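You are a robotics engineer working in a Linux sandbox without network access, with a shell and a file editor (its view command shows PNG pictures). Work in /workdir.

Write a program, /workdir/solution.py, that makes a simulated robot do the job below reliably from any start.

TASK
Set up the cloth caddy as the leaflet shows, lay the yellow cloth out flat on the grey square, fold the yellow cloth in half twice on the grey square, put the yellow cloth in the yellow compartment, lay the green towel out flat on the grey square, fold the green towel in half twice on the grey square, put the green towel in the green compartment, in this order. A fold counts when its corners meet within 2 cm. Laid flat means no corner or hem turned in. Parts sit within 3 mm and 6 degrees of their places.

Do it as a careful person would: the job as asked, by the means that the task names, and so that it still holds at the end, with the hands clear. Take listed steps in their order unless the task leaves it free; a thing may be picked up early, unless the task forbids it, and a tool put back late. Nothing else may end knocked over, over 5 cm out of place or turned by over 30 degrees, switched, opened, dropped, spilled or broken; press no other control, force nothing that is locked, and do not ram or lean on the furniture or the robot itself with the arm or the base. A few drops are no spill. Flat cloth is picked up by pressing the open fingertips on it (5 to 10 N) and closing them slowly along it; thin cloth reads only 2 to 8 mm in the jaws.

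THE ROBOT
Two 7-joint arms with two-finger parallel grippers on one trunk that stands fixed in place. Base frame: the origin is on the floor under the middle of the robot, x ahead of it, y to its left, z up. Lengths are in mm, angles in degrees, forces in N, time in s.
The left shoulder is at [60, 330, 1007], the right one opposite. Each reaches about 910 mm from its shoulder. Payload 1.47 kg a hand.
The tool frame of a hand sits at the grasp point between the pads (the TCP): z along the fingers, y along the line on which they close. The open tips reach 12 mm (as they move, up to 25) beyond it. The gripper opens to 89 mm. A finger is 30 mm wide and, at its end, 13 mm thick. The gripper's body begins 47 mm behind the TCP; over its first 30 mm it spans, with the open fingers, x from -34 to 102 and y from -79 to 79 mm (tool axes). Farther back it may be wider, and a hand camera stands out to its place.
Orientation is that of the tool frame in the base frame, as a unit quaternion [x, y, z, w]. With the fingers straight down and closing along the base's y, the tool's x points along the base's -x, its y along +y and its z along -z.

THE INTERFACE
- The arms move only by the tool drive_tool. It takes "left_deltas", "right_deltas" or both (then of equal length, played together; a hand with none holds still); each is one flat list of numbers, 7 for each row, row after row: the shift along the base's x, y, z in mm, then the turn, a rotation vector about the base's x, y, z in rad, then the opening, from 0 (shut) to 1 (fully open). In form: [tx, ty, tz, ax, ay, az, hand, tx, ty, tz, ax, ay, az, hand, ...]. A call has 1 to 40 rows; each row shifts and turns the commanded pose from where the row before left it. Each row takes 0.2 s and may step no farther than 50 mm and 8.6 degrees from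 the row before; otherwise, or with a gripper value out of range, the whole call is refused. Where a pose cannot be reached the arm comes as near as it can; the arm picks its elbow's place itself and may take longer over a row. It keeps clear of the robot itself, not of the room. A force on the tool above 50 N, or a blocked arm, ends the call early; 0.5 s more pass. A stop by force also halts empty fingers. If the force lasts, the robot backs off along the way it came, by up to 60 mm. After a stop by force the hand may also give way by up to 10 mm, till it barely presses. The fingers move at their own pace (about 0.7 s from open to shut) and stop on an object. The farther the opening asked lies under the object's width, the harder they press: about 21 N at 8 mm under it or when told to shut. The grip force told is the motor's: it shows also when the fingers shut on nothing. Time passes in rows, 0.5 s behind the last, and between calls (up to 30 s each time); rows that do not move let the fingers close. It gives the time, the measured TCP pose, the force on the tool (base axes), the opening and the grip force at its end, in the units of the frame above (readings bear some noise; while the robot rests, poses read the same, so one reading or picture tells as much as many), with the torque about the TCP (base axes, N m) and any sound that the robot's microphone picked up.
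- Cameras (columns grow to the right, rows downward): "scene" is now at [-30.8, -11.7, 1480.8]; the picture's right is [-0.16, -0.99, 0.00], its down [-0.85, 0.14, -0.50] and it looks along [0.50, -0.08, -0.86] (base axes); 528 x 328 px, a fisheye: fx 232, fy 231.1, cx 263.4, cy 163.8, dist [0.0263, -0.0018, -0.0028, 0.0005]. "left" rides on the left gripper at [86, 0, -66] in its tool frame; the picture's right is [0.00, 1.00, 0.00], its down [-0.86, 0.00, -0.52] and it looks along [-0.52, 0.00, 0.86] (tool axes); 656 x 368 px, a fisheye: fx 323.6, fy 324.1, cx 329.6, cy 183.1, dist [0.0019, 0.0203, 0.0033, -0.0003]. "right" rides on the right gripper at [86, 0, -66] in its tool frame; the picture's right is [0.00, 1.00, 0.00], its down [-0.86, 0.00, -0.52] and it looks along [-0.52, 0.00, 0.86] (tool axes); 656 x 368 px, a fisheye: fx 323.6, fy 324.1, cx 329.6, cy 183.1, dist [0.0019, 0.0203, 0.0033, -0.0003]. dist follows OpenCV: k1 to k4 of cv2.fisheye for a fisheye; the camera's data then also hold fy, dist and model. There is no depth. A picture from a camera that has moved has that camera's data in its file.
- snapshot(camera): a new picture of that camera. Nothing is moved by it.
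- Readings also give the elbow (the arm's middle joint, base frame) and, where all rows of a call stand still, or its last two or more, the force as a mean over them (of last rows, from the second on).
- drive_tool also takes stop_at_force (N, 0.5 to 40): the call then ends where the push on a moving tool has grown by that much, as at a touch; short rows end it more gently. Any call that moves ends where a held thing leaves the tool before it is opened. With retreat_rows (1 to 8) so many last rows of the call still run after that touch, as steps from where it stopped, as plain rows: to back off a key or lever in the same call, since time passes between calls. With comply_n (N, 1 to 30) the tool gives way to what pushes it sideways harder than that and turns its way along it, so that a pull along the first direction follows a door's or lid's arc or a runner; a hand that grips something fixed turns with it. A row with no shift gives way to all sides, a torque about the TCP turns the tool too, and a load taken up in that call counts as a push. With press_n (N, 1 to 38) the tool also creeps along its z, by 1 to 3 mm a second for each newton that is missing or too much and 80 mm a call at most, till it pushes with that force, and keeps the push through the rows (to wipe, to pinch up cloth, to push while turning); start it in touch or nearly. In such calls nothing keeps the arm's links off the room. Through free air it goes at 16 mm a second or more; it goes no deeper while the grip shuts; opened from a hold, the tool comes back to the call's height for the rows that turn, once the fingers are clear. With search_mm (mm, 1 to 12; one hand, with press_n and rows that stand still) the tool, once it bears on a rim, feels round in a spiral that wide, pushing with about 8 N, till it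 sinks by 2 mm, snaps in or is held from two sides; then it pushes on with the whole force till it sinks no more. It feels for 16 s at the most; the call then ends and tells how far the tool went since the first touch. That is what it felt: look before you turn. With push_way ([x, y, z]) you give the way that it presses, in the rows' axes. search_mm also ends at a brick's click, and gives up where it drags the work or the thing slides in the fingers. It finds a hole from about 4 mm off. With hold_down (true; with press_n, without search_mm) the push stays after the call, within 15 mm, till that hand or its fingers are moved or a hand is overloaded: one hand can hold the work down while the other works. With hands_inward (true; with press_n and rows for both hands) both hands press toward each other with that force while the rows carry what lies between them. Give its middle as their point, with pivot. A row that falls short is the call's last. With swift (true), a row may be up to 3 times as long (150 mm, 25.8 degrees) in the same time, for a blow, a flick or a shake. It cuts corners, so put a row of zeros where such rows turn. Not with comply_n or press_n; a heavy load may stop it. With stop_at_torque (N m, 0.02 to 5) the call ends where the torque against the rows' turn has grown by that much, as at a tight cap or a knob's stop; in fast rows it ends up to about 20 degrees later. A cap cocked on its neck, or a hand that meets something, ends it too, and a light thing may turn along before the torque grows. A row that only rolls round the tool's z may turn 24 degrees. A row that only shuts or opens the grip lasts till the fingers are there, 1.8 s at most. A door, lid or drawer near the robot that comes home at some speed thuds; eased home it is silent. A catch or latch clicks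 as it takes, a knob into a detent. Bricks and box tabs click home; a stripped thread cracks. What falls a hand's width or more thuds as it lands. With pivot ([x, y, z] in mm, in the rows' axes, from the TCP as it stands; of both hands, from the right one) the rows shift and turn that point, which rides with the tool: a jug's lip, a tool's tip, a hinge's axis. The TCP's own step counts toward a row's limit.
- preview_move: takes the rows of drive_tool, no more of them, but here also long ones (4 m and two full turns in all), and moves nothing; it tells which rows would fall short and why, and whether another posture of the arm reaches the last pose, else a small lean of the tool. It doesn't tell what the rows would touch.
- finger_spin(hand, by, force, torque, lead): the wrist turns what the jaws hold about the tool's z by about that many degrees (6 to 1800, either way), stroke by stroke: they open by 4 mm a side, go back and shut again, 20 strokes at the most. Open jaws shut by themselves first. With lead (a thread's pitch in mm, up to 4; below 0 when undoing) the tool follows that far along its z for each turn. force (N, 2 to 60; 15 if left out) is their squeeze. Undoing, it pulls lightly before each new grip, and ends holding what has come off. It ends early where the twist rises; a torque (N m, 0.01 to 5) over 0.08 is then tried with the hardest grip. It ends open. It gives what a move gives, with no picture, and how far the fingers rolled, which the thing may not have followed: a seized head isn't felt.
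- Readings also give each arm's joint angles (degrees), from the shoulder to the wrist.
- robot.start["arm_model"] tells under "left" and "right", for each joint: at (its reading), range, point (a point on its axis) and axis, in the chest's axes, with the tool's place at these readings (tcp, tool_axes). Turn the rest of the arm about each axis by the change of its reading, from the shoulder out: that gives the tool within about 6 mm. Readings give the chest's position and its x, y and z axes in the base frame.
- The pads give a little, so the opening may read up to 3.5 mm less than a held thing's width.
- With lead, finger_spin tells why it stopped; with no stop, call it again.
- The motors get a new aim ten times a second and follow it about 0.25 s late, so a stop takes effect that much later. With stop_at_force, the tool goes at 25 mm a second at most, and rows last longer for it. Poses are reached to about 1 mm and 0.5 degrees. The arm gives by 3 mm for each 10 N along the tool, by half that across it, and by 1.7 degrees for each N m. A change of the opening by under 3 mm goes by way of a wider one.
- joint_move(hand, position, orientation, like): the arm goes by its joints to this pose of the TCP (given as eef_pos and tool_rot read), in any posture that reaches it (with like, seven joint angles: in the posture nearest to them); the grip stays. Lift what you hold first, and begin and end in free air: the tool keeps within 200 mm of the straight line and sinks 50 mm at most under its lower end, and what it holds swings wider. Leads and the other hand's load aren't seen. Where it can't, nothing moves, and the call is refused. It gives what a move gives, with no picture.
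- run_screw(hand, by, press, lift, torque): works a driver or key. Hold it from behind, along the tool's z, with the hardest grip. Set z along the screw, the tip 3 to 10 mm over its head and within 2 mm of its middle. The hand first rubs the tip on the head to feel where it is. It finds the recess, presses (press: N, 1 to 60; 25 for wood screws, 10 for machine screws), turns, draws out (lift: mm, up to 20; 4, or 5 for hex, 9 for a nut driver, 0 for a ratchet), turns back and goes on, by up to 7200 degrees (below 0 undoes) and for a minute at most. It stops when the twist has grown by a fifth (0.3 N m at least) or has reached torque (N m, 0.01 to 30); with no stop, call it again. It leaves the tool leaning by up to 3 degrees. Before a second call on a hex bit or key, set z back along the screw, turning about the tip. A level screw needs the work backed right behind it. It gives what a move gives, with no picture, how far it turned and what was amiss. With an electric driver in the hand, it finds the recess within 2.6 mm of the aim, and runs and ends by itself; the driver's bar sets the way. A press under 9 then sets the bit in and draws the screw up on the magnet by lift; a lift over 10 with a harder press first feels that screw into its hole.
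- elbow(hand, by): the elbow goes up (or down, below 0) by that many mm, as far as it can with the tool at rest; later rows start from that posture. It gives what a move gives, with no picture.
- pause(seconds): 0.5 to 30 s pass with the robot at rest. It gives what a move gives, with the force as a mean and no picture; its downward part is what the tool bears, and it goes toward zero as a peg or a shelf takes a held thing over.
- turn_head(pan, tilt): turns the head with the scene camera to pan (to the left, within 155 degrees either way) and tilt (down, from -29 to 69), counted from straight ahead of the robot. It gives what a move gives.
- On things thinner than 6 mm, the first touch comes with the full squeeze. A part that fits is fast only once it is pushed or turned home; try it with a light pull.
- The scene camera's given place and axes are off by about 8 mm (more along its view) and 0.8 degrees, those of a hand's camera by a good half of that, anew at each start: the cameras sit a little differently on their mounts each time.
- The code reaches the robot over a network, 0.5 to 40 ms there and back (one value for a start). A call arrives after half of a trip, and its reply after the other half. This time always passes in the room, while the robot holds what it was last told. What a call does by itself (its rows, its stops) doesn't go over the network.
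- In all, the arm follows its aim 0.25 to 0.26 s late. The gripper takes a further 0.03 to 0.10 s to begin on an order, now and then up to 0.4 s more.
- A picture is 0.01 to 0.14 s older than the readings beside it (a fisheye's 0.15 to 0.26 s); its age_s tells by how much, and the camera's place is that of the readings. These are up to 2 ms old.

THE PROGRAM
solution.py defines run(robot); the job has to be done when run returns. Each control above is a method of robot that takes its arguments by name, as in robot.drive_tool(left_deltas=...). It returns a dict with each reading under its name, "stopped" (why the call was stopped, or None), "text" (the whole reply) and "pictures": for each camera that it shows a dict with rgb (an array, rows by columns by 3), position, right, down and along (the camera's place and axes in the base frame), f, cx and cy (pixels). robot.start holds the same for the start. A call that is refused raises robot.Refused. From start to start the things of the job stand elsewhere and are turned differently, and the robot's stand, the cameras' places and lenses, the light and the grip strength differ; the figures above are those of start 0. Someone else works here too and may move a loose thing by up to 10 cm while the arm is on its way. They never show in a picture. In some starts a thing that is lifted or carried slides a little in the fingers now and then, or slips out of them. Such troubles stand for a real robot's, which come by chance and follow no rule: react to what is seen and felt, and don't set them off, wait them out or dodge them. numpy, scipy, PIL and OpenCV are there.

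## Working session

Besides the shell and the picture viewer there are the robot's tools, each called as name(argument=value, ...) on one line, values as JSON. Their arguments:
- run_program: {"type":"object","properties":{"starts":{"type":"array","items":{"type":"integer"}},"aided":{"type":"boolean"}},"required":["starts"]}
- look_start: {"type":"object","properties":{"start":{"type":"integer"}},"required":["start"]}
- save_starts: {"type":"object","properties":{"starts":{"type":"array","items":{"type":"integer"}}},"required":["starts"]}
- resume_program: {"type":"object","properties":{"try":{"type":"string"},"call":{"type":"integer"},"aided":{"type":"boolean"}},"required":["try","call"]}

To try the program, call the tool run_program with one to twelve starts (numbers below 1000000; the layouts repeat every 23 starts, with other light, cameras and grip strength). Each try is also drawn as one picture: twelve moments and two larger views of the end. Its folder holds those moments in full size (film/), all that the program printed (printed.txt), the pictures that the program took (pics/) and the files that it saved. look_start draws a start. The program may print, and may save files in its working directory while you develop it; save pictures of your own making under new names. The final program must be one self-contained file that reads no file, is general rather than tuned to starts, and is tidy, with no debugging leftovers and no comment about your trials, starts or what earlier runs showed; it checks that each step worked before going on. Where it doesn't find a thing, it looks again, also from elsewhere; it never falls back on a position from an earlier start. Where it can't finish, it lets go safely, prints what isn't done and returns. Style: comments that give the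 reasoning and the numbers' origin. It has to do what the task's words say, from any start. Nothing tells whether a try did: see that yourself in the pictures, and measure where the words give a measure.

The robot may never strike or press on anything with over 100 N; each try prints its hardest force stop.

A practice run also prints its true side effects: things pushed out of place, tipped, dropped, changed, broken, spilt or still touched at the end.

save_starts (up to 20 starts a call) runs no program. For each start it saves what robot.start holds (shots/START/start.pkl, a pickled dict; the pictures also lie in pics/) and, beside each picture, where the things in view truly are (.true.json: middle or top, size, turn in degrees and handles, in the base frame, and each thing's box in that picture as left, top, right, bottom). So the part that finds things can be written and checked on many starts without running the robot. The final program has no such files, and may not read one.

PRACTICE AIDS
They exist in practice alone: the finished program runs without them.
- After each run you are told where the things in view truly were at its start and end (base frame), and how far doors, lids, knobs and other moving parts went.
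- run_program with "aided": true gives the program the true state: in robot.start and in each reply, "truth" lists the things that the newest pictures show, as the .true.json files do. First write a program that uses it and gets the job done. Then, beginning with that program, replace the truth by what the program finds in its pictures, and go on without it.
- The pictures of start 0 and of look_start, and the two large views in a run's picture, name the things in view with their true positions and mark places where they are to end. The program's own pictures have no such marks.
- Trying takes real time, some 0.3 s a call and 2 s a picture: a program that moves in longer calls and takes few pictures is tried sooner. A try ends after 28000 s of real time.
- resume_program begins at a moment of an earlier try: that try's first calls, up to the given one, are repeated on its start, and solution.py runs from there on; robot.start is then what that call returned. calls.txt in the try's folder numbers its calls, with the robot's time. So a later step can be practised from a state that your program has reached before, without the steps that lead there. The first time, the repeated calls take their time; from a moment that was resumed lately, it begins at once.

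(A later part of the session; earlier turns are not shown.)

View /workdir/dev/m.png

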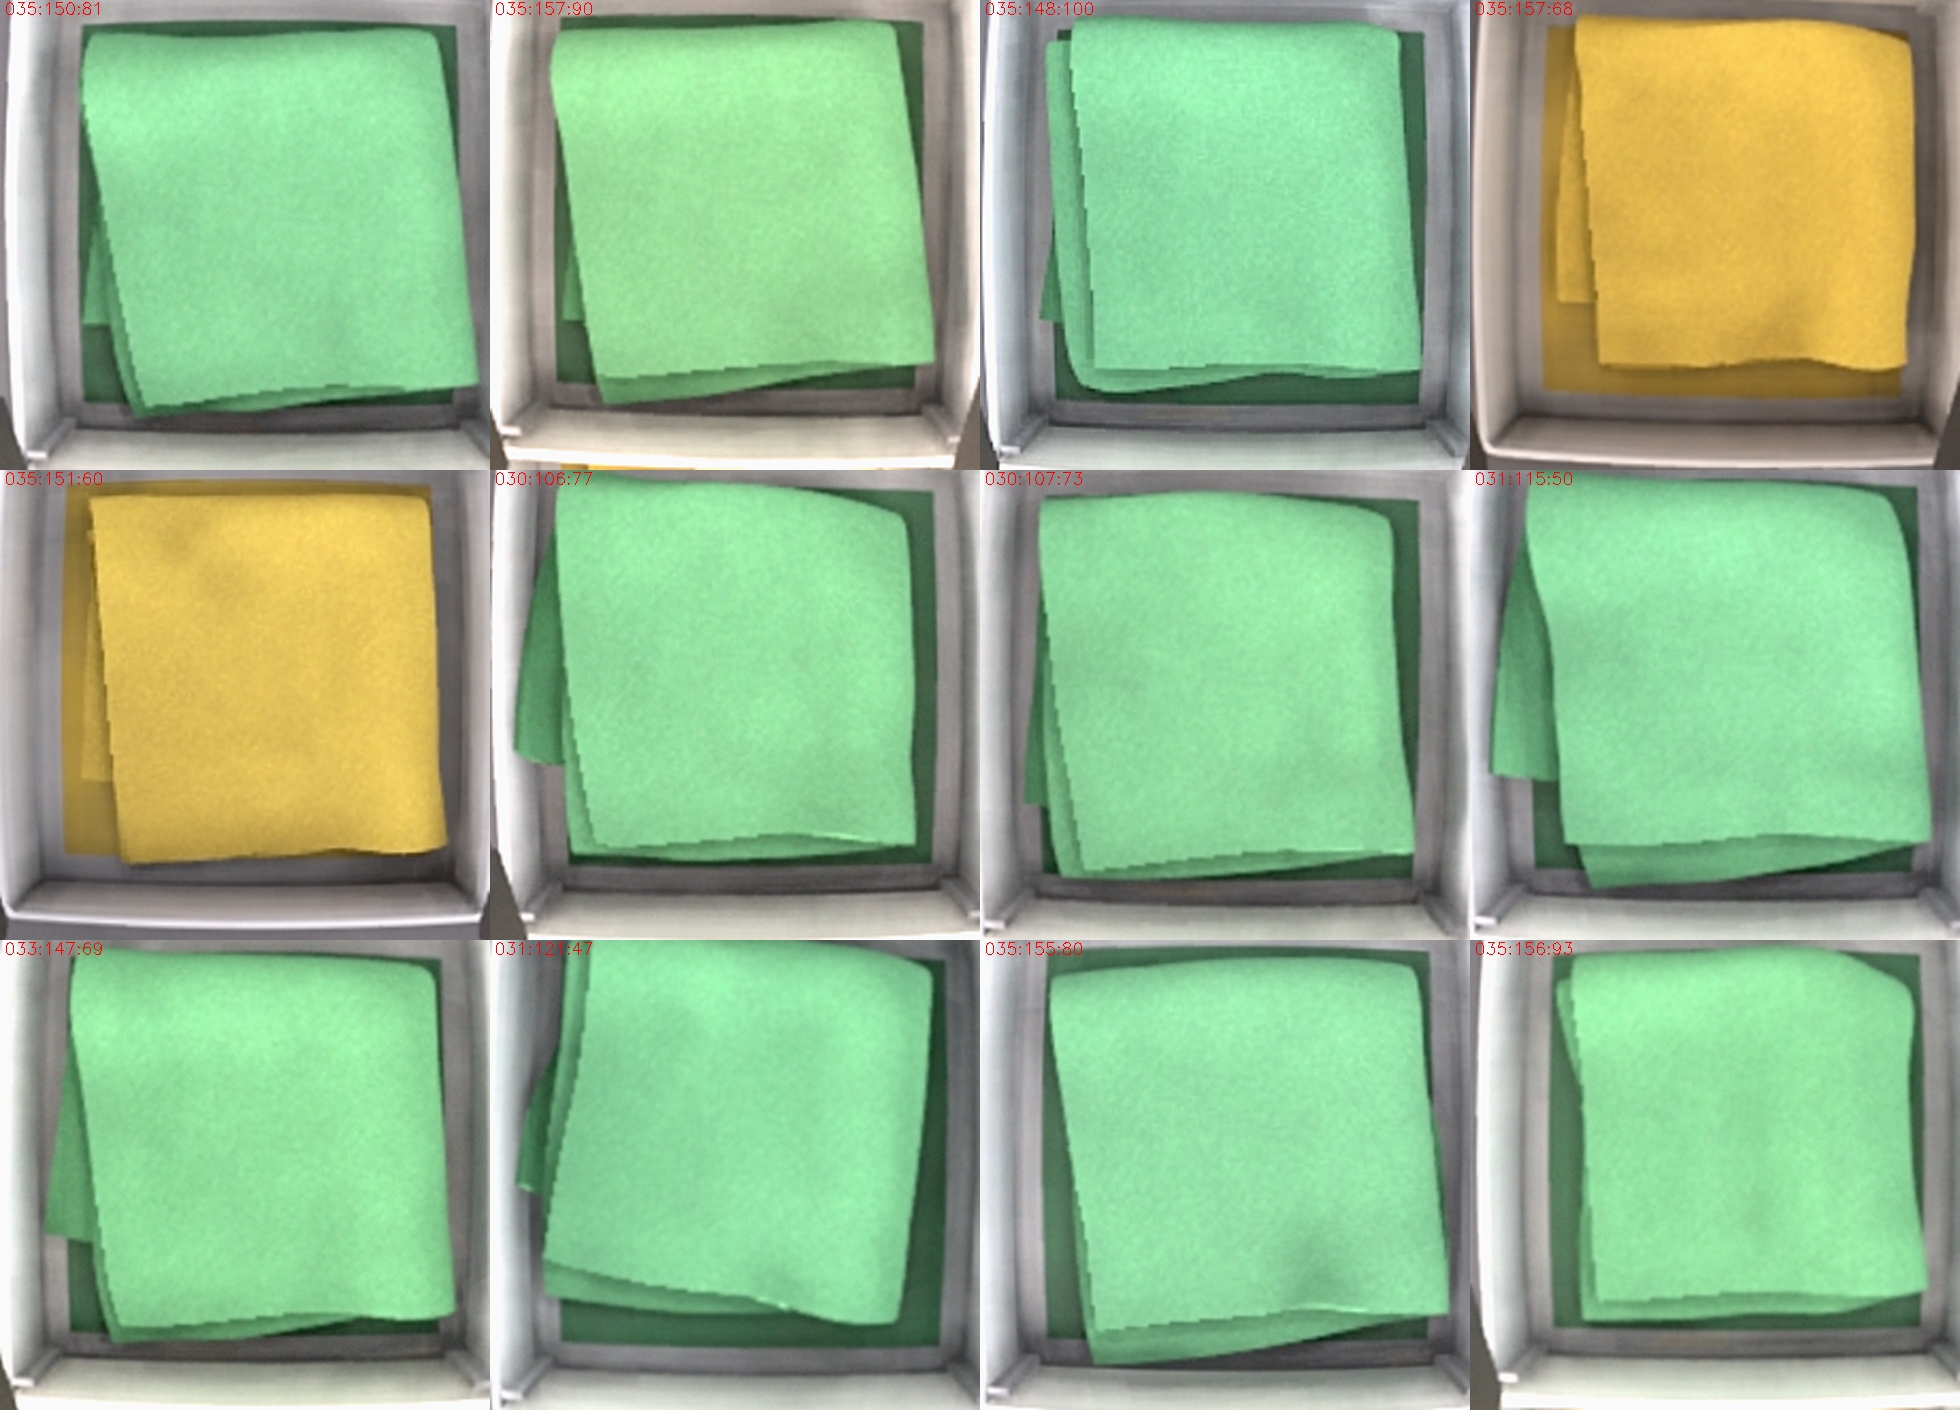

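```bash
cd /workdir/src; wc -l *.py; cat p3_caddy.py
```

```text
    14 m_caddy.py
    18 m_cloth.py
    47 m_drop.py
    42 m_ins.py
    96 m_peel.py
    77 m_scoop.py
    24 m_servo.py
   110 m_stow.py
   295 p1_motion.py
   200 p2_vision.py
   591 p3_caddy.py
   620 p4_cloth.py
   311 p5_fold.py
    55 x_stow.py
  2500 total


# ---------------------------------------------------------------- the caddy and its parts

# Sizes measured in calibrated pictures. The caddy's own x runs from its yellow to its green end.
END = {'yellow': -1, 'green': 1}
FLOOR, WALL = 4, 45
INNER = 89                                  # from a compartment's middle to its walls
PATCH_AT, PATCH_HALF = 93.3, (79, 78)       # the compartments' coloured floors
SOCKET_AT, SOCKET_TOP = (70, -107), 32      # the sockets are on the outside of one long wall
DIVIDER_LONG, DIVIDER_HIGH = 178, 50
REST_FLOOR = 5                              # the divider stands this high in its slotted rest
HEAD_RADIUS, HEAD_LONG, STEM_RADIUS, PEG_LONG = 11, 26, 5, 42


class Caddy:
    def __init__(self, centre, turn):
        self.centre, self.turn = centre, turn

    def point(self, x, y):
        return self.centre + x * heading(self.turn) + y * heading(self.turn + 90)

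    def compartment(self, colour):
        return self.point(END[colour] * PATCH_AT, 0)

    def socket(self, colour):
        return self.point(END[colour] * SOCKET_AT[0], SOCKET_AT[1])

    def covers(self, xy, margin=0):
        """Whether xy lies within the outer walls, which measure 376 by 188."""
        d = xy - self.centre
        return (np.abs(d @ heading(self.turn)) < 188 + margin) & (np.abs(d @ heading(self.turn + 90)) < 94 + margin)

    def near_wall(self, xy, margin):
        return self.covers(xy, margin) & ~self.covers(xy, -margin - 4)


def spot_caddy(view, near, reach):
    """A yellow and a green patch side by side, at the distance of the caddy's floors."""
    grid = Grid(near, reach, 2.5)
    found = [[grid.middle(blob) for blob in grid.blobs(view.plan(view.colourness(colour), grid, FLOOR) > 0.5, 9000, 36000)]
             for colour in END]
    pairs = [(abs(norm(green - yellow) - 2 * PATCH_AT), yellow, green) for yellow in found[0] for green in found[1]]
    for off, yellow, green in sorted(pairs, key=lambda pair: pair[0]):
        # Between the floors runs a light strip; between two heaps of cloth there is dark table.
        strip = view.sample(view.whiteness(), np.linspace(yellow, green, 60)[None], FLOOR)
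        if off < 30 and strip.max() > 0.45 * np.percentile(view.whiteness(), 90):
            return Caddy((yellow + green) / 2, bearing(green - yellow))
    return None


def fit_caddy(view, caddy):
    """Places the caddy by the eight edges of its coloured floors."""
    x = np.r_[caddy.centre, caddy.turn]
    for reach in (14, 4):
        edges = []
        for colour in END:
            for side in (0, 90, 180, 270):
                out, half = heading(x[2] + side), PATCH_HALF[side // 90 % 2]
                starts = Caddy(x[:2], x[2]).compartment(colour) + out * half
                starts = starts + np.linspace(-68, 68, 18)[:, None] * heading(x[2] + side + 90)
                edges.append((colour, side, half, view.onto(view.edge(view.chroma(colour), starts, FLOOR, out, reach), FLOOR)))
        # The fourth unknown, a scale, takes up what the camera's height is off by.
        fit = least_squares(lambda x: np.concatenate([
            (x[:2] + (points - x[:2]) * x[3] - Caddy(x[:2], x[2]).compartment(colour)) @ heading(x[2] + side) - half
            for colour, side, half, points in edges]), np.r_[x, 1], loss='cauchy', f_scale=reach / 8)
        x = fit.x[:3]
    log('caddy', np.round(fit.x, 3).tolist(), np.median(np.abs(fit.fun)), len(fit.fun))  #D
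    return Caddy(x[:2], x[2]) if len(fit.fun) > 40 and np.median(np.abs(fit.fun)) < 1 else None


def find_caddy(arms, known=None):
    """Measures the caddy from above its middle, where its walls hide none of its floor."""
    def guesses():
        yield known
        for scene in scene_views(arms):
            yield spot_caddy(scene, vec(620, 0), (330, 800))

    for caddy in guesses():
        for _ in range(3 if caddy else 0):
            view = arms.look(R, caddy.centre, 300, easy_yaw(R, caddy.centre, caddy.turn + 270))
            caddy = spot_caddy(view, caddy.centre, 330)
            caddy = caddy and fit_caddy(view, caddy)
            if caddy is None:
                break
            if norm(caddy.centre - view.eye[:2]) < 30:
                if not arms.holds(R):
                    arms.untwist(R)
                return caddy
    raise Failed('the caddy was not found')


def search_views(arms, caddy):
    """Pictures of the table round the caddy, first of the side on which its parts are laid out."""
    for x, y, yaw in ((0, -230, 90), (80, -230, 180), (-110, -230, 180), (0, -60, 90), (-40, -400, 120), (0, 200, 200), (-40, 330, 260)):
        p = caddy.centre + (x, y)
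        yield arms.look(R, p, 340, easy_yaw(R, p, yaw))


@dataclass
class Divider:
    middle: np.ndarray      # of what is uppermost: its top edge or, if it has fallen, a face
    along: np.ndarray
    fallen: bool = False

    def yaw(self, hand):
        return easy_yaw(hand, self.middle, bearing(self.along), 180)


def spot_top_edge(view, caddy):
    """The standing divider, a thin line paler than all next to it, and the width of what shows of it."""
    top = REST_FLOOR + DIVIDER_HIGH
    grid = Grid(view.eye, (view.eye[2] - top) * 0.9, 0.5)
    pale, seen = view.plan(view.paleness(), grid, top), view.within(grid, top)
    for level in (0.7, 0.86):   # the first places its ends better, the second parts it from light ground
        mask = (pale > level * ndi.maximum_filter(pale, 13)) & (pale > 0.55 * pale.max())
        for blob in sorted(grid.blobs(mask, 300, 9000), key=lambda blob: norm(grid.middle(blob) - grid.centre)):
            middle, length, width, angle = oblong(grid.points[blob])
            if abs(length - DIVIDER_LONG) < 12 and width < 35 and seen[blob].all() and not caddy.near_wall(middle, 15):
                log('divider', level, middle, length, width, angle)  #D
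                return Divider(at(middle, top), at(heading(angle), 0)), width
    return None, np.inf


def fit_face(view, rays, start):
    """Fits a place and three angles, such that the rays meet the edges of the divider's face."""
    def misses(x):
        axes = Rot.from_euler('ZYX', x[3:], degrees=True).as_matrix()
        eye, d = (view.eye - x[:3]) @ axes, rays @ axes
        return np.max(np.abs(eye[:2] - d[:, :2] * eye[2] / d[:, 2:]) - (DIVIDER_LONG / 2, DIVIDER_HIGH / 2), 1)

    fit = least_squares(misses, start, loss='soft_l1', f_scale=0.5, max_nfev=40)
    return np.abs(fit.fun).mean(), fit.x


def spot_face(view):
    """The fallen divider: a pale oblong, at whatever level of brightness it parts from the ground."""
    grid, fits = Grid(view.eye, view.eye[2] * 0.9), []
    seen = view.within(grid, WALL / 2)
    # Strips under 11 wide, such as the caddy's rims, are cut off.
    pale = ndi.grey_opening(cv2.blur(view.plan(view.paleness(), grid, WALL / 2), (3, 3)), 11)
    for level in np.r_[0.5, 0.6, 0.65, 0.7:0.97:0.025] * pale.max():
        for blob in grid.blobs(pale > level, 2500, 14000):
            middle, length, width, angle = oblong(grid.points[blob])
            if seen[blob].all() and 2.8 < length / width < 12 and blob.sum() > 0.8 * length * width:
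                outline = grid.points[blob & ~ndi.binary_erosion(blob)][::3]
                rays = np.c_[outline, np.full(len(outline), WALL / 2)] - view.eye
                fits.append(fit_face(view, rays, np.r_[middle, WALL / 2, angle, 0, 0]))
    # It can lie no higher than on the caddy's walls.
    fits = [(miss, x) for miss, x in fits if miss < 1 and -8 < x[2] < WALL + 15]
    if not fits:
        return None
    miss, x = min(fits, key=lambda fit: fit[0])
    log('face', miss, x, len(fits))  #D
    return Divider(x[:3], Rot.from_euler('ZY', x[3:5], degrees=True).apply([1, 0, 0]), fallen=True)


def find_divider(arms, caddy, known=None):
    """Looks from straight above it, in the attitude in which the hand will grip, till two pictures agree."""
    def guesses():
        yield known
        for view in search_views(arms, caddy):
            yield spot_top_edge(view, caddy)[0] or spot_face(view)

    for divider in guesses():
        for _ in range(4 if divider else 0):
            before, view = divider.middle, arms.look(R, divider.middle, 250, divider.yaw(R))
            divider, width = spot_top_edge(view, caddy)
            # Upright and right below the camera, it shows nothing but its thickness of 4.
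            if width > 7 or norm((divider.middle - before)[:2]) > 60:
                divider = spot_face(view) or divider
            if divider is None:
                break
            if norm((divider.middle - before)[:2]) < 6 and (width < 16 or divider.fallen):
                return divider
    raise Failed('the divider was not found')


def holding_divider(p, bottom, yaw):
    """The hand's pose on the divider. The ends of the fingers go 26 below its top, 8 above the rest."""
    return tips_at(at(p, bottom + DIVIDER_HIGH - 26), attitude(yaw, CAMERA_LEAN, yaw + 180))


def insert_divider(arms, caddy):
    """Slips the held divider into its slots, one end first. True if it went down to the floor.

    It has 1 mm of play at each end, no more than the arm's steps. So one lower corner dips into its
    slot well clear of the wall and then slides up to the wall; that leaves all the play to the other.
    """
    yaw = easy_yaw(R, caddy.centre, caddy.turn + 270)
    axis = at(heading(caddy.turn), 0)

    def pose(x, y, z, tilt, turn=0):
        corner = at(caddy.point(x, y - DIVIDER_LONG / 2), z)
        return swung(swung(holding_divider(caddy.point(x, y), z, yaw), corner, axis, tilt), corner, UP, turn)

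    for x in (0, 1.5, -1.5, 3, -3):
        if not arms.settle(R, *pose(x, 4, WALL + 14, 7)):
            return False
        entered = arms.move(R, *pose(x, 4, WALL - 7, 7), step=1.5, stop_at_force=3)
        log('  dip', x, entered, arms.place(R) - pose(x, 4, WALL, 7)[0], arms.last['right_ft_force'], arms.last['right_wrist_torque'])  #D
        if entered:
            break
    else:
        return False
    # Aimed 2 beyond the wall, the corner keeps bearing on it: the caddy gives way at 3 N.
    for turn in (0, 0.6, -0.6, 0, 1.2, -1.2):
        arms.move(R, *pose(x, -3, WALL - 7, 7, turn), step=2, wait=1)
        level = pose(x, -3.5, WALL - 7, 0, turn)
        arms.path([{R: level}, {R: pose(x, -3.5, WALL - 14, 0, turn)}], step=1.2, stop_at_force=4)
        log('  level', turn, arms.last['stopped'] is None, arms.place(R) - pose(x, -3.5, WALL, 0)[0], arms.a[R], arms.last['right_ft_force'], arms.last['right_wrist_torque'])  #D
        # Level and 6 below the rim, the other end is in, even if the slots' rubbing stopped the hand.
        if norm(arms.a[R][1:] - level[1][1:]) < 0.8 and arms.place(R)[2] < level[0][2] + 1:
            for _ in range(2):
                arms.move(R, *pose(x, -2.5, FLOOR - 2, 0, turn), step=3, stop_at_force=6)
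                log('  down', arms.place(R) - pose(x, -2.5, FLOOR, 0)[0], arms.last['right_ft_force'], arms.last['right_wrist_torque'])  #D
                if arms.place(R)[2] < level[0][2] - 20:
                    return True
            return False
    return False


def take_divider(arms, divider):
    # The fingers keep the lean of the look, so the camera's errors are the same as over the caddy.
    bottom = divider.middle[2] - DIVIDER_HIGH
    arms.settle(R, *holding_divider(divider.middle, bottom + 40, divider.yaw(R)), 30)
    if arms.move(R, *holding_divider(divider.middle, bottom, divider.yaw(R)), stop_at_force=5):
        arms.grip([R], 0)
    log('  grip', arms.opening(R), arms.last['right_ft_force'], arms.last['right_wrist_torque'], arms.place(R) - arms.p[R])  #D
    arms.rise([R], 16, step=6)
    arms.rise([R], 85)


def stand_divider_in_caddy(arms, caddy, off=0):
    """Stands the divider, held by off from its middle, along the coloured floors and pushes it level.

    It may have slid or swivelled in the fingers; there it can be seen and gripped afresh.
    """
    yaw = easy_yaw(R, caddy.centre, caddy.turn + 180)
    arms.path([{R: holding_divider(caddy.point(off, 0), bottom, yaw)} for bottom in (110, 45)])
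    arms.move(R, arms.p[R] - 48 * UP, stop_at_force=3)
    arms.press(R, 12, 10)
    log('  levelled', arms.place(R) - holding_divider(caddy.point(off, 0), FLOOR, yaw)[0], arms.last['right_ft_force'], arms.last['right_wrist_torque'])  #D
    arms.grip([R], 30)
    arms.lift_off([R], 70, 12)
    return Divider(at(caddy.centre, FLOOR + DIVIDER_HIGH), at(heading(caddy.turn), 0))


def common_ground(square):
    """A place on the square, which is still empty, that both hands reach well."""
    return square + (-45, 35)


def pinch_divider(arms, hand, p, yaw):
    """Lifts the fallen divider across its width at p. Returns the hand's place and turn at the grip, or None."""
    a = attitude(yaw, lean_to_reach(hand, p, yaw + 180), yaw + 180)
    arms.path([{hand: (*tips_at(at(p, 110), a), DIVIDER_HIGH + 14), OTHER[hand]: PARK[OTHER[hand]]}])
    arms.settle(hand, *tips_at(at(p, max(p[2] + 20, WALL + 8)), a))
    if not arms.move(hand, *tips_at(p - 16 * UP, a), stop_at_force=3):
        arms.press(hand, 3, 2)
    depth = tips_at(p, a)[0][2] - arms.place(hand)[2]
    if depth > 0:
        arms.path([{hand: (None, None, jaw)} for jaw in (DIVIDER_HIGH + 7, DIVIDER_HIGH, 0)], wait=2)
    log('  pinch divider', hand, p, a, 'depth', depth, arms.opening(hand), arms.place(hand), arms.last[hand + '_ft_force'])  #D
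    if abs(arms.opening(hand) - DIVIDER_HIGH) > 5:
        arms.grip([hand], DIVIDER_HIGH + 14)
    grip = arms.place(hand), arms.turned(hand)
    arms.lift_off([hand], 10, 5)
    arms.rise([hand], 90, step=20)
    return grip if arms.holds(hand) else None


def lay_divider_on_square(arms, divider, caddy, square):
    """Takes the fallen divider to where both hands reach it. Returns where it should now be."""
    yaw, across = divider.yaw(R), heading(divider.yaw(R) + 90)
    for off in (0, 35, -35, 60, -60):
        p = divider.middle + off * divider.along
        fingers = np.array([p[:2] + 38 * side * across + 12 * end * heading(yaw) for side in (-1, 1) for end in (-1, 1)])
        if caddy.near_wall(fingers, 7).any() or lean_to_reach(R, p, yaw + 180) > 20:
            continue
        if pinch_divider(arms, R, p, yaw):
            # Turned to lie along x, and level again if it lay on a slope.
            slope = np.degrees(np.arcsin(divider.along[2])) * np.sign(divider.along[:2] @ heading(yaw))
            a = attitude(180, max(norm(arms.a[R][1:]) + slope, -12), 0)
            goal = common_ground(square) - (off * divider.along[:2] @ heading(yaw), 0)
            arms.path([{R: tips_at(at(goal, z), a)} for z in (120, 35)], step=30)
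            arms.move(R, *tips_at(at(goal, -5), a), stop_at_force=3)
            log('  laid divider', arms.place(R), arms.opening(R))  #D
            arms.grip([R], DIVIDER_HIGH + 20)
            arms.rise([R], 90)
            return Divider(at(common_ground(square), 4), vec(1, 0, 0), fallen=True)
    # There is no room for a finger beside it, or it is too far out: a fingertip on it draws it clear.
    p = divider.middle
    way = across * np.sign(across @ (caddy.centre - p[:2])) * (1 if caddy.covers(p[:2]) else -1)
    if radius(R, p) > WRIST_REACH:
        way = -heading(azimuth(R, p))
    a = attitude(180 + azimuth(R, p), lean_to_reach(R, p, azimuth(R, p)), azimuth(R, p))
    log('  drag divider', p, way)  #D
    arms.path([{R: (*tips_at(at(p, z), a), 0)} for z in (110, WALL + 20)])
    arms.move(R, *tips_at(p - 10 * UP, a), stop_at_force=3)
    arms.move(R, arms.p[R] + 30 * at(way, 0), step=5, press_n=4, push_way=[0, 0, -1])
    arms.lift_off([R], 100, 4)
    return divider


def raise_divider(arms, divider, caddy, square):
    """The left hand lifts the flat divider by its middle, and the right one takes its near end by the faces.

    Each hand leans 45 degrees outward; the right one's body, leaning back, keeps clear of the far end.
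    Returns where the divider should now be.
    """
    grip = pinch_divider(arms, L, at(divider.middle, 4), divider.yaw(L))
    if grip is None:
        return divider
    # Where the divider's middle is in the hand; the grip has centred it across its width.
    offset = grip[1].inv().apply(at(divider.middle, 2) - grip[0]) * (1, 0, 1)
    meeting, a, off = at(common_ground(square), 110), attitude(180, 45, -90), -60

    def right(above):
        upright = holding_divider(meeting + (off, 0, 0), meeting[2] - DIVIDER_HIGH / 2 + above, 180)
        return swung(upright, meeting, vec(1, 0, 0), 45)

    arms.settle(L, meeting - rotation(a).apply(offset), a)
    arms.path([{R: (*right(130), 30)}])
    if arms.holds(L) and arms.settle(R, *right(45)) and arms.move(R, *right(0), stop_at_force=5):
        arms.grip([R], 0)
    log('  handover', offset, arms.opening(L), arms.opening(R), arms.last['left_ft_force'], arms.last['right_ft_force'], arms.place(R) - right(0)[0])  #D
    cv2.imwrite(f'peek{arms.shots:03d}hand.png', arms.view('scene').rgb[..., ::-1])  #D
    if not arms.holds(R):
        # It goes back on the table for another try.
        arms.path([{R: right(130)}, {R: PARK[R]}])
        arms.path([{L: tips_at(at(meeting, z), attitude(180))} for z in (110, 20)])
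        arms.move(L, arms.p[L] - 25 * UP, stop_at_force=3)
    arms.grip([L], DIVIDER_HIGH + 20)
    arms.path([{L: (arms.p[L] - 80 * rotation(arms.a[L]).apply(UP),)}, {L: PARK[L]}])
    return stand_divider_in_caddy(arms, caddy, off) if arms.holds(R) else divider


def push_divider_home(arms, caddy):
    """A push near each end sends it home and tells by how much its top is still too high there."""
    top = FLOOR + DIVIDER_HIGH
    return vec(*(arms.feel(R, at(caddy.point(0, y), top), attitude(180 + caddy.turn), 10) for y in (50, -50))) - top


def set_divider(arms, caddy, square):
    divider, inserted = None, False
    for _ in range(20):
        if arms.holds(R):
            caddy = find_caddy(arms, caddy)
            inserted = arms.holds(R) and insert_divider(arms, caddy)
            if inserted:
                arms.grip([R], 24)
            arms.rise([R], 65, step=15)
            divider = stand_divider_in_caddy(arms, caddy) if arms.holds(R) else None
            caddy = find_caddy(arms, caddy)     # it is light, and a touch may have shifted it
        if not inserted:
            divider = find_divider(arms, caddy, divider)
            # It may have fallen into its place.
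            inserted = (not divider.fallen and norm(divider.middle[:2] - caddy.centre) < 4
                        and abs(wrap(bearing(divider.along) - caddy.turn - 90, 180)) < 2)
        if inserted:
            proud, inserted = push_divider_home(arms, caddy), False
            if np.abs(proud).max() < 3:
                return caddy
            if proud.min() > -3:
                arms.grip([R], 30)
                take_divider(arms, Divider(at(caddy.centre, FLOOR + DIVIDER_HIGH + proud.mean()), at(heading(caddy.turn + 90), 0)))
        elif not divider.fallen:
            take_divider(arms, divider)
        elif norm(divider.middle[:2] - common_ground(square)) < 40 and abs(divider.along[0]) > 0.9:
            divider = raise_divider(arms, divider, caddy, square)
        else:
            divider = lay_divider_on_square(arms, divider, caddy, square)
    raise Failed('the divider is not in its slots')


def peg_outlines(view, colour):
    """The outlines (pixels) of all patches of that colour that are about as large as a peg."""
    chroma = view.chroma(colour)
    labels, _ = ndi.label(view.colourness(colour) > 0.5)
    for k, box in enumerate(ndi.find_objects(labels), 1):
        corner = np.array([box[1].start, box[0].start]) - 4
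        end = np.array([box[1].stop, box[0].stop]) + 4
        if corner.min() < 0 or end[0] > labels.shape[1] or end[1] > labels.shape[0] or not 16 < (end - corner).max() < 170:
            continue
        # Enlarged four times and cut halfway up each edge, for a fraction of a pixel.
        part = np.s_[corner[1]:end[1], corner[0]:end[0]]
        near = ndi.binary_dilation(labels[part] == k, iterations=2)
        large = cv2.resize(chroma[part] * near, None, fx=4, fy=4, interpolation=cv2.INTER_CUBIC)
        mask = (large > ndi.maximum_filter(large, 17) / 2) & (large > large.max() / 5)
        line = max(cv2.findContours(mask.astype(np.uint8), cv2.RETR_EXTERNAL, cv2.CHAIN_APPROX_NONE)[0], key=len)
        yield (line[::max(1, len(line) // 50), 0] + 0.5) / 4 - 0.5 + corner


def fit_peg(view, pixels, pose, start):
    """Fits pose(x) = (middle of the head's top, axis toward the stem) so that the outline's rays graze the peg."""
    rays = view.ray(pixels)

    def misses(x):
        top, axis = pose(x)
        depths = (rays @ (top + PEG_LONG / 2 * axis - view.eye))[:, None] + np.arange(-26, 26.1, 0.5)
        q = view.eye + depths[..., None] * rays[:, None] - top
        along = q @ axis
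        across = norm(q - along[..., None] * axis)
        gaps = []
        for thick, long in ((HEAD_RADIUS, HEAD_LONG), (STEM_RADIUS, PEG_LONG)):
            u, w = across - thick, np.maximum(-along, along - long)
            gaps.append(np.minimum(np.maximum(u, w), 0) + np.hypot(np.maximum(u, 0), np.maximum(w, 0)))
        return np.min(gaps, (0, 2))

    fit = least_squares(misses, start, loss='soft_l1', f_scale=0.5, diff_step=None, max_nfev=25)
    return (np.abs(fit.fun).mean(), *pose(fit.x))


def spot_peg(view, colour, caddy, worst):
    """The peg as (top, axis), on its stem, its head or its side: what explains an outline best, and within worst."""
    fits = []
    for pixels in peg_outlines(view, colour):
        p = view.onto(pixels.mean(0), 20)
        area = cv2.contourArea(view.onto(pixels, 20).astype(np.float32))
        if not 200 < area < 1700 or norm(p - view.eye[:2]) > 1.1 * view.eye[2]:
            continue
        ground = FLOOR * caddy.covers(p)
        standing = [(ground + PEG_LONG, -1), (ground, 1)]
        if norm(p - caddy.socket(colour)) < 35:
            standing.append((SOCKET_TOP + HEAD_LONG, -1))
        fits += [fit_peg(view, pixels, lambda x: (at(x, z), up * UP), view.onto(pixels.mean(0), z + 13 * up)) for z, up in standing]
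        z = ground + HEAD_RADIUS
        p, _, _, angle = oblong(view.onto(pixels, z))
        fits += [fit_peg(view, pixels, lambda x: (at(x, z), at(heading(x[2]), 0)), np.r_[p - 20 * heading(way), way])
                 for way in angle + np.arange(0, 360, 90)]
    if not fits:
        return None
    miss, top, axis = min(fits, key=lambda fit: fit[0])
    log('peg', colour, miss, top, axis, np.round([f[0] for f in fits], 2).tolist())  #D
    return (top, axis) if miss < worst else None


def on_stem(axis):
    return axis[2] < -0.5


def on_head(axis):
    return axis[2] > 0.5


def find_peg(arms, colour, caddy, known=None):
    """Looks at the peg from close above until a picture confirms the one before."""
    def guesses():
        yield known
        for view in search_views(arms, caddy):
            yield spot_peg(view, colour, caddy, 2.5)

    for peg in guesses():
        for _ in range(3 if peg else 0):
            middle = peg[0] + HEAD_LONG / 2 * peg[1]
            peg = spot_peg(arms.look(R, middle, 210, easy_yaw(R, middle, 180 + azimuth(R, middle))), colour, caddy, 1.2)
            if peg is None:
                break
            if norm(peg[0][:2] + HEAD_LONG / 2 * peg[1][:2] - middle[:2]) < 15:
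                return peg
    raise Failed(f'the {colour} peg was not found')


def grip_peg(arms, p, a):
    """Comes down with the ends of the fingers to p, grips and lifts. True if the head is in the jaws."""
    arms.path([{R: (*tips_at(at(p, 90), a), 38)}])
    arms.settle(R, *tips_at(p + 32 * UP, a))
    if arms.move(R, *tips_at(p, a), stop_at_force=4):
        arms.grip([R], 0)
    log('  grip', arms.opening(R), arms.last['right_ft_force'], arms.place(R) - arms.p[R])  #D
    if not abs(arms.opening(R) - 2 * HEAD_RADIUS) < 5:
        arms.grip([R], 38)
    arms.rise([R], 85, step=30, wait=1)
    return arms.holds(R)


def set_down(arms, p, a):
    """Lowers the held peg till it touches, with the ends of the fingers at about p, and lets go."""
    if arms.path([{R: tips_at(at(p, p[2] + 70), a)}]) and arms.settle(R, *tips_at(p + 12 * UP, a)):
        arms.move(R, *tips_at(p - 2 * UP, a), step=1, stop_at_force=2.5)
    log('  set down', arms.place(R) - tips_at(p, a)[0], arms.opening(R), arms.last['right_ft_force'])  #D
    arms.grip([R], 40)
    arms.rise([R], 70, step=25)


def free_ground(square):
    """A place on the square, which is still empty, where the right hand can lean either way."""
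    return square - (110, 100)


def lay_peg_on_square(arms, top, axis, square):
    """Takes a fallen peg to free ground, stem pointing away, where the hand has room to lean far over."""
    p = top + 17 * axis     # between the head's middle and the peg's, to stay clear of things at either end
    yaw = easy_yaw(R, p, bearing(axis), 180)
    a = attitude(yaw, lean_to_reach(R, p, yaw + 180), yaw + 180)
    low = 2 + 15 * np.sin(np.radians(norm(a[1:])))     # a finger's lower corner, 15 from its middle, stays 2 high
    ground = top[2] if on_head(axis) else top[2] - HEAD_RADIUS
    if not grip_peg(arms, at(p, ground + low), a):
        return None
    # Of the two ways round, one would wind the wrist to its stop; a peg turned 50 degrees off serves too.
    goal = square
    way = min((azimuth(R, goal) + off for off in (0, 50, -50)),
              key=lambda way: max(abs(wrap(yaw + way - bearing(axis) - 180 - azimuth(R, goal))), 131))
    yaw = easy_yaw(R, goal, yaw + way - bearing(axis))
    set_down(arms, at(goal, low), attitude(yaw, norm(a[1:]), yaw + 180))
    return at(goal - 17 * heading(way), HEAD_RADIUS), at(heading(way), 0)


def tip_peg(arms, top, axis, square):
    """Turns the peg from its side onto its stem, or from its head onto its side.

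    The quarter turn is split: 58 degrees at the grip, and 32 after it, when the camera is the low side.
    """
    yaw = easy_yaw(R, top, 180 + (azimuth(R, top) if on_head(axis) else bearing(axis)))
    if not grip_peg(arms, at(top + 14 * axis, 15), attitude(yaw, 58, yaw + 180)):
        return None
    goal = free_ground(square)
    yaw = 180 + azimuth(R, goal)
    set_down(arms, at(goal - 4 * heading(yaw), HEAD_RADIUS if on_head(axis) else PEG_LONG - 14), attitude(yaw, 32, yaw))
    return at(goal, PEG_LONG), -UP


def insert_peg(arms, caddy, colour, holding):
    """Lowers the held peg's stem into its socket. True if it went in."""
    # The fingers close along the wall, and lean toward it if they lean at all.
    socket = caddy.socket(colour)
    yaw = easy_yaw(R, socket, caddy.turn + 270)

    def stem_at(depth):
        return tips_at(*holding(at(socket, SOCKET_TOP - depth + PEG_LONG), yaw))

    def depth():
        return stem_at(0)[0][2] - arms.place(R)[2]

    above = arms.move(R, *stem_at(-45), wait=1) and arms.move(R, *stem_at(-12), stop_at_force=4)
    if not (above and arms.settle(R, *stem_at(-12)) and arms.holds(R)):
        return False
    # The hole has 0.5 of play and no chamfer, so mostly the stem meets the rim and has to feel for it.
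    arms.move(R, *stem_at(11), step=1.5, stop_at_force=3)
    touched = depth()
    log('  plumb', arms.place(R) - stem_at(0)[0], arms.last['right_ft_force'])  #D
    if touched < 7:
        arms.press(R, 6, search_mm=4)
        log('  searched', arms.place(R) - stem_at(0)[0], arms.last['right_ft_force'], arms.opening(R))  #D
        return depth() > touched + 7
    arms.move(R, *stem_at(PEG_LONG - HEAD_LONG), step=1.5, stop_at_force=4)
    return True


def carry_peg_to_socket(arms, top, caddy, colour, square):
    """Returns the caddy as last measured and where the peg should now be, if that is known."""
    lean = lean_to_reach(R, top, azimuth(R, top))

    def holding(top, yaw):
        # Nearly the whole head lies between the pads, or it would swivel there. They sit 5 off its
        # middle, which keeps their edges off the caddy's wall.
        return top - 21 * UP + 5 * at(heading(yaw), 0), attitude(yaw, lean, yaw + 180)

    if not grip_peg(arms, *holding(top, 180 + azimuth(R, top))):
        return caddy, None
    for _ in range(2):
        inserted = insert_peg(arms, caddy, colour, holding)
        if inserted:
            arms.grip([R], 34)
        arms.rise([R], 70, step=20)
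        caddy = find_caddy(arms, caddy)     # it is light, and a touch may have shifted it
        if inserted or not arms.holds(R):
            return caddy, (at(caddy.socket(colour), SOCKET_TOP + HEAD_LONG), -UP)
    # The peg may have turned in the fingers: put down, it can be gripped afresh.
    top = at(free_ground(square), PEG_LONG)
    set_down(arms, *holding(top, 180 + azimuth(R, top)))
    return caddy, (top, -UP)


def set_peg(arms, colour, caddy, square):
    peg = None
    for _ in range(15):
        top, axis = find_peg(arms, colour, caddy, peg)
        if on_stem(axis):
            seat = at(caddy.socket(colour), SOCKET_TOP + HEAD_LONG)
            if norm(top[:2] - seat[:2]) < 5:
                top[2] = arms.feel(R, seat, attitude(180 + caddy.turn), 10)
                if abs(top[2] - seat[2]) < 2.5:
                    return caddy
            caddy, peg = carry_peg_to_socket(arms, top, caddy, colour, square)
        elif np.abs(top[:2] - square).max() < SQUARE - 60 and (on_head(axis) or abs(wrap(bearing(axis) - azimuth(R, top))) < 70):
            peg = tip_peg(arms, top, axis, square)
        else:
            peg = lay_peg_on_square(arms, top, axis, square)
    raise Failed(f'the {colour} peg is not in its socket')
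```

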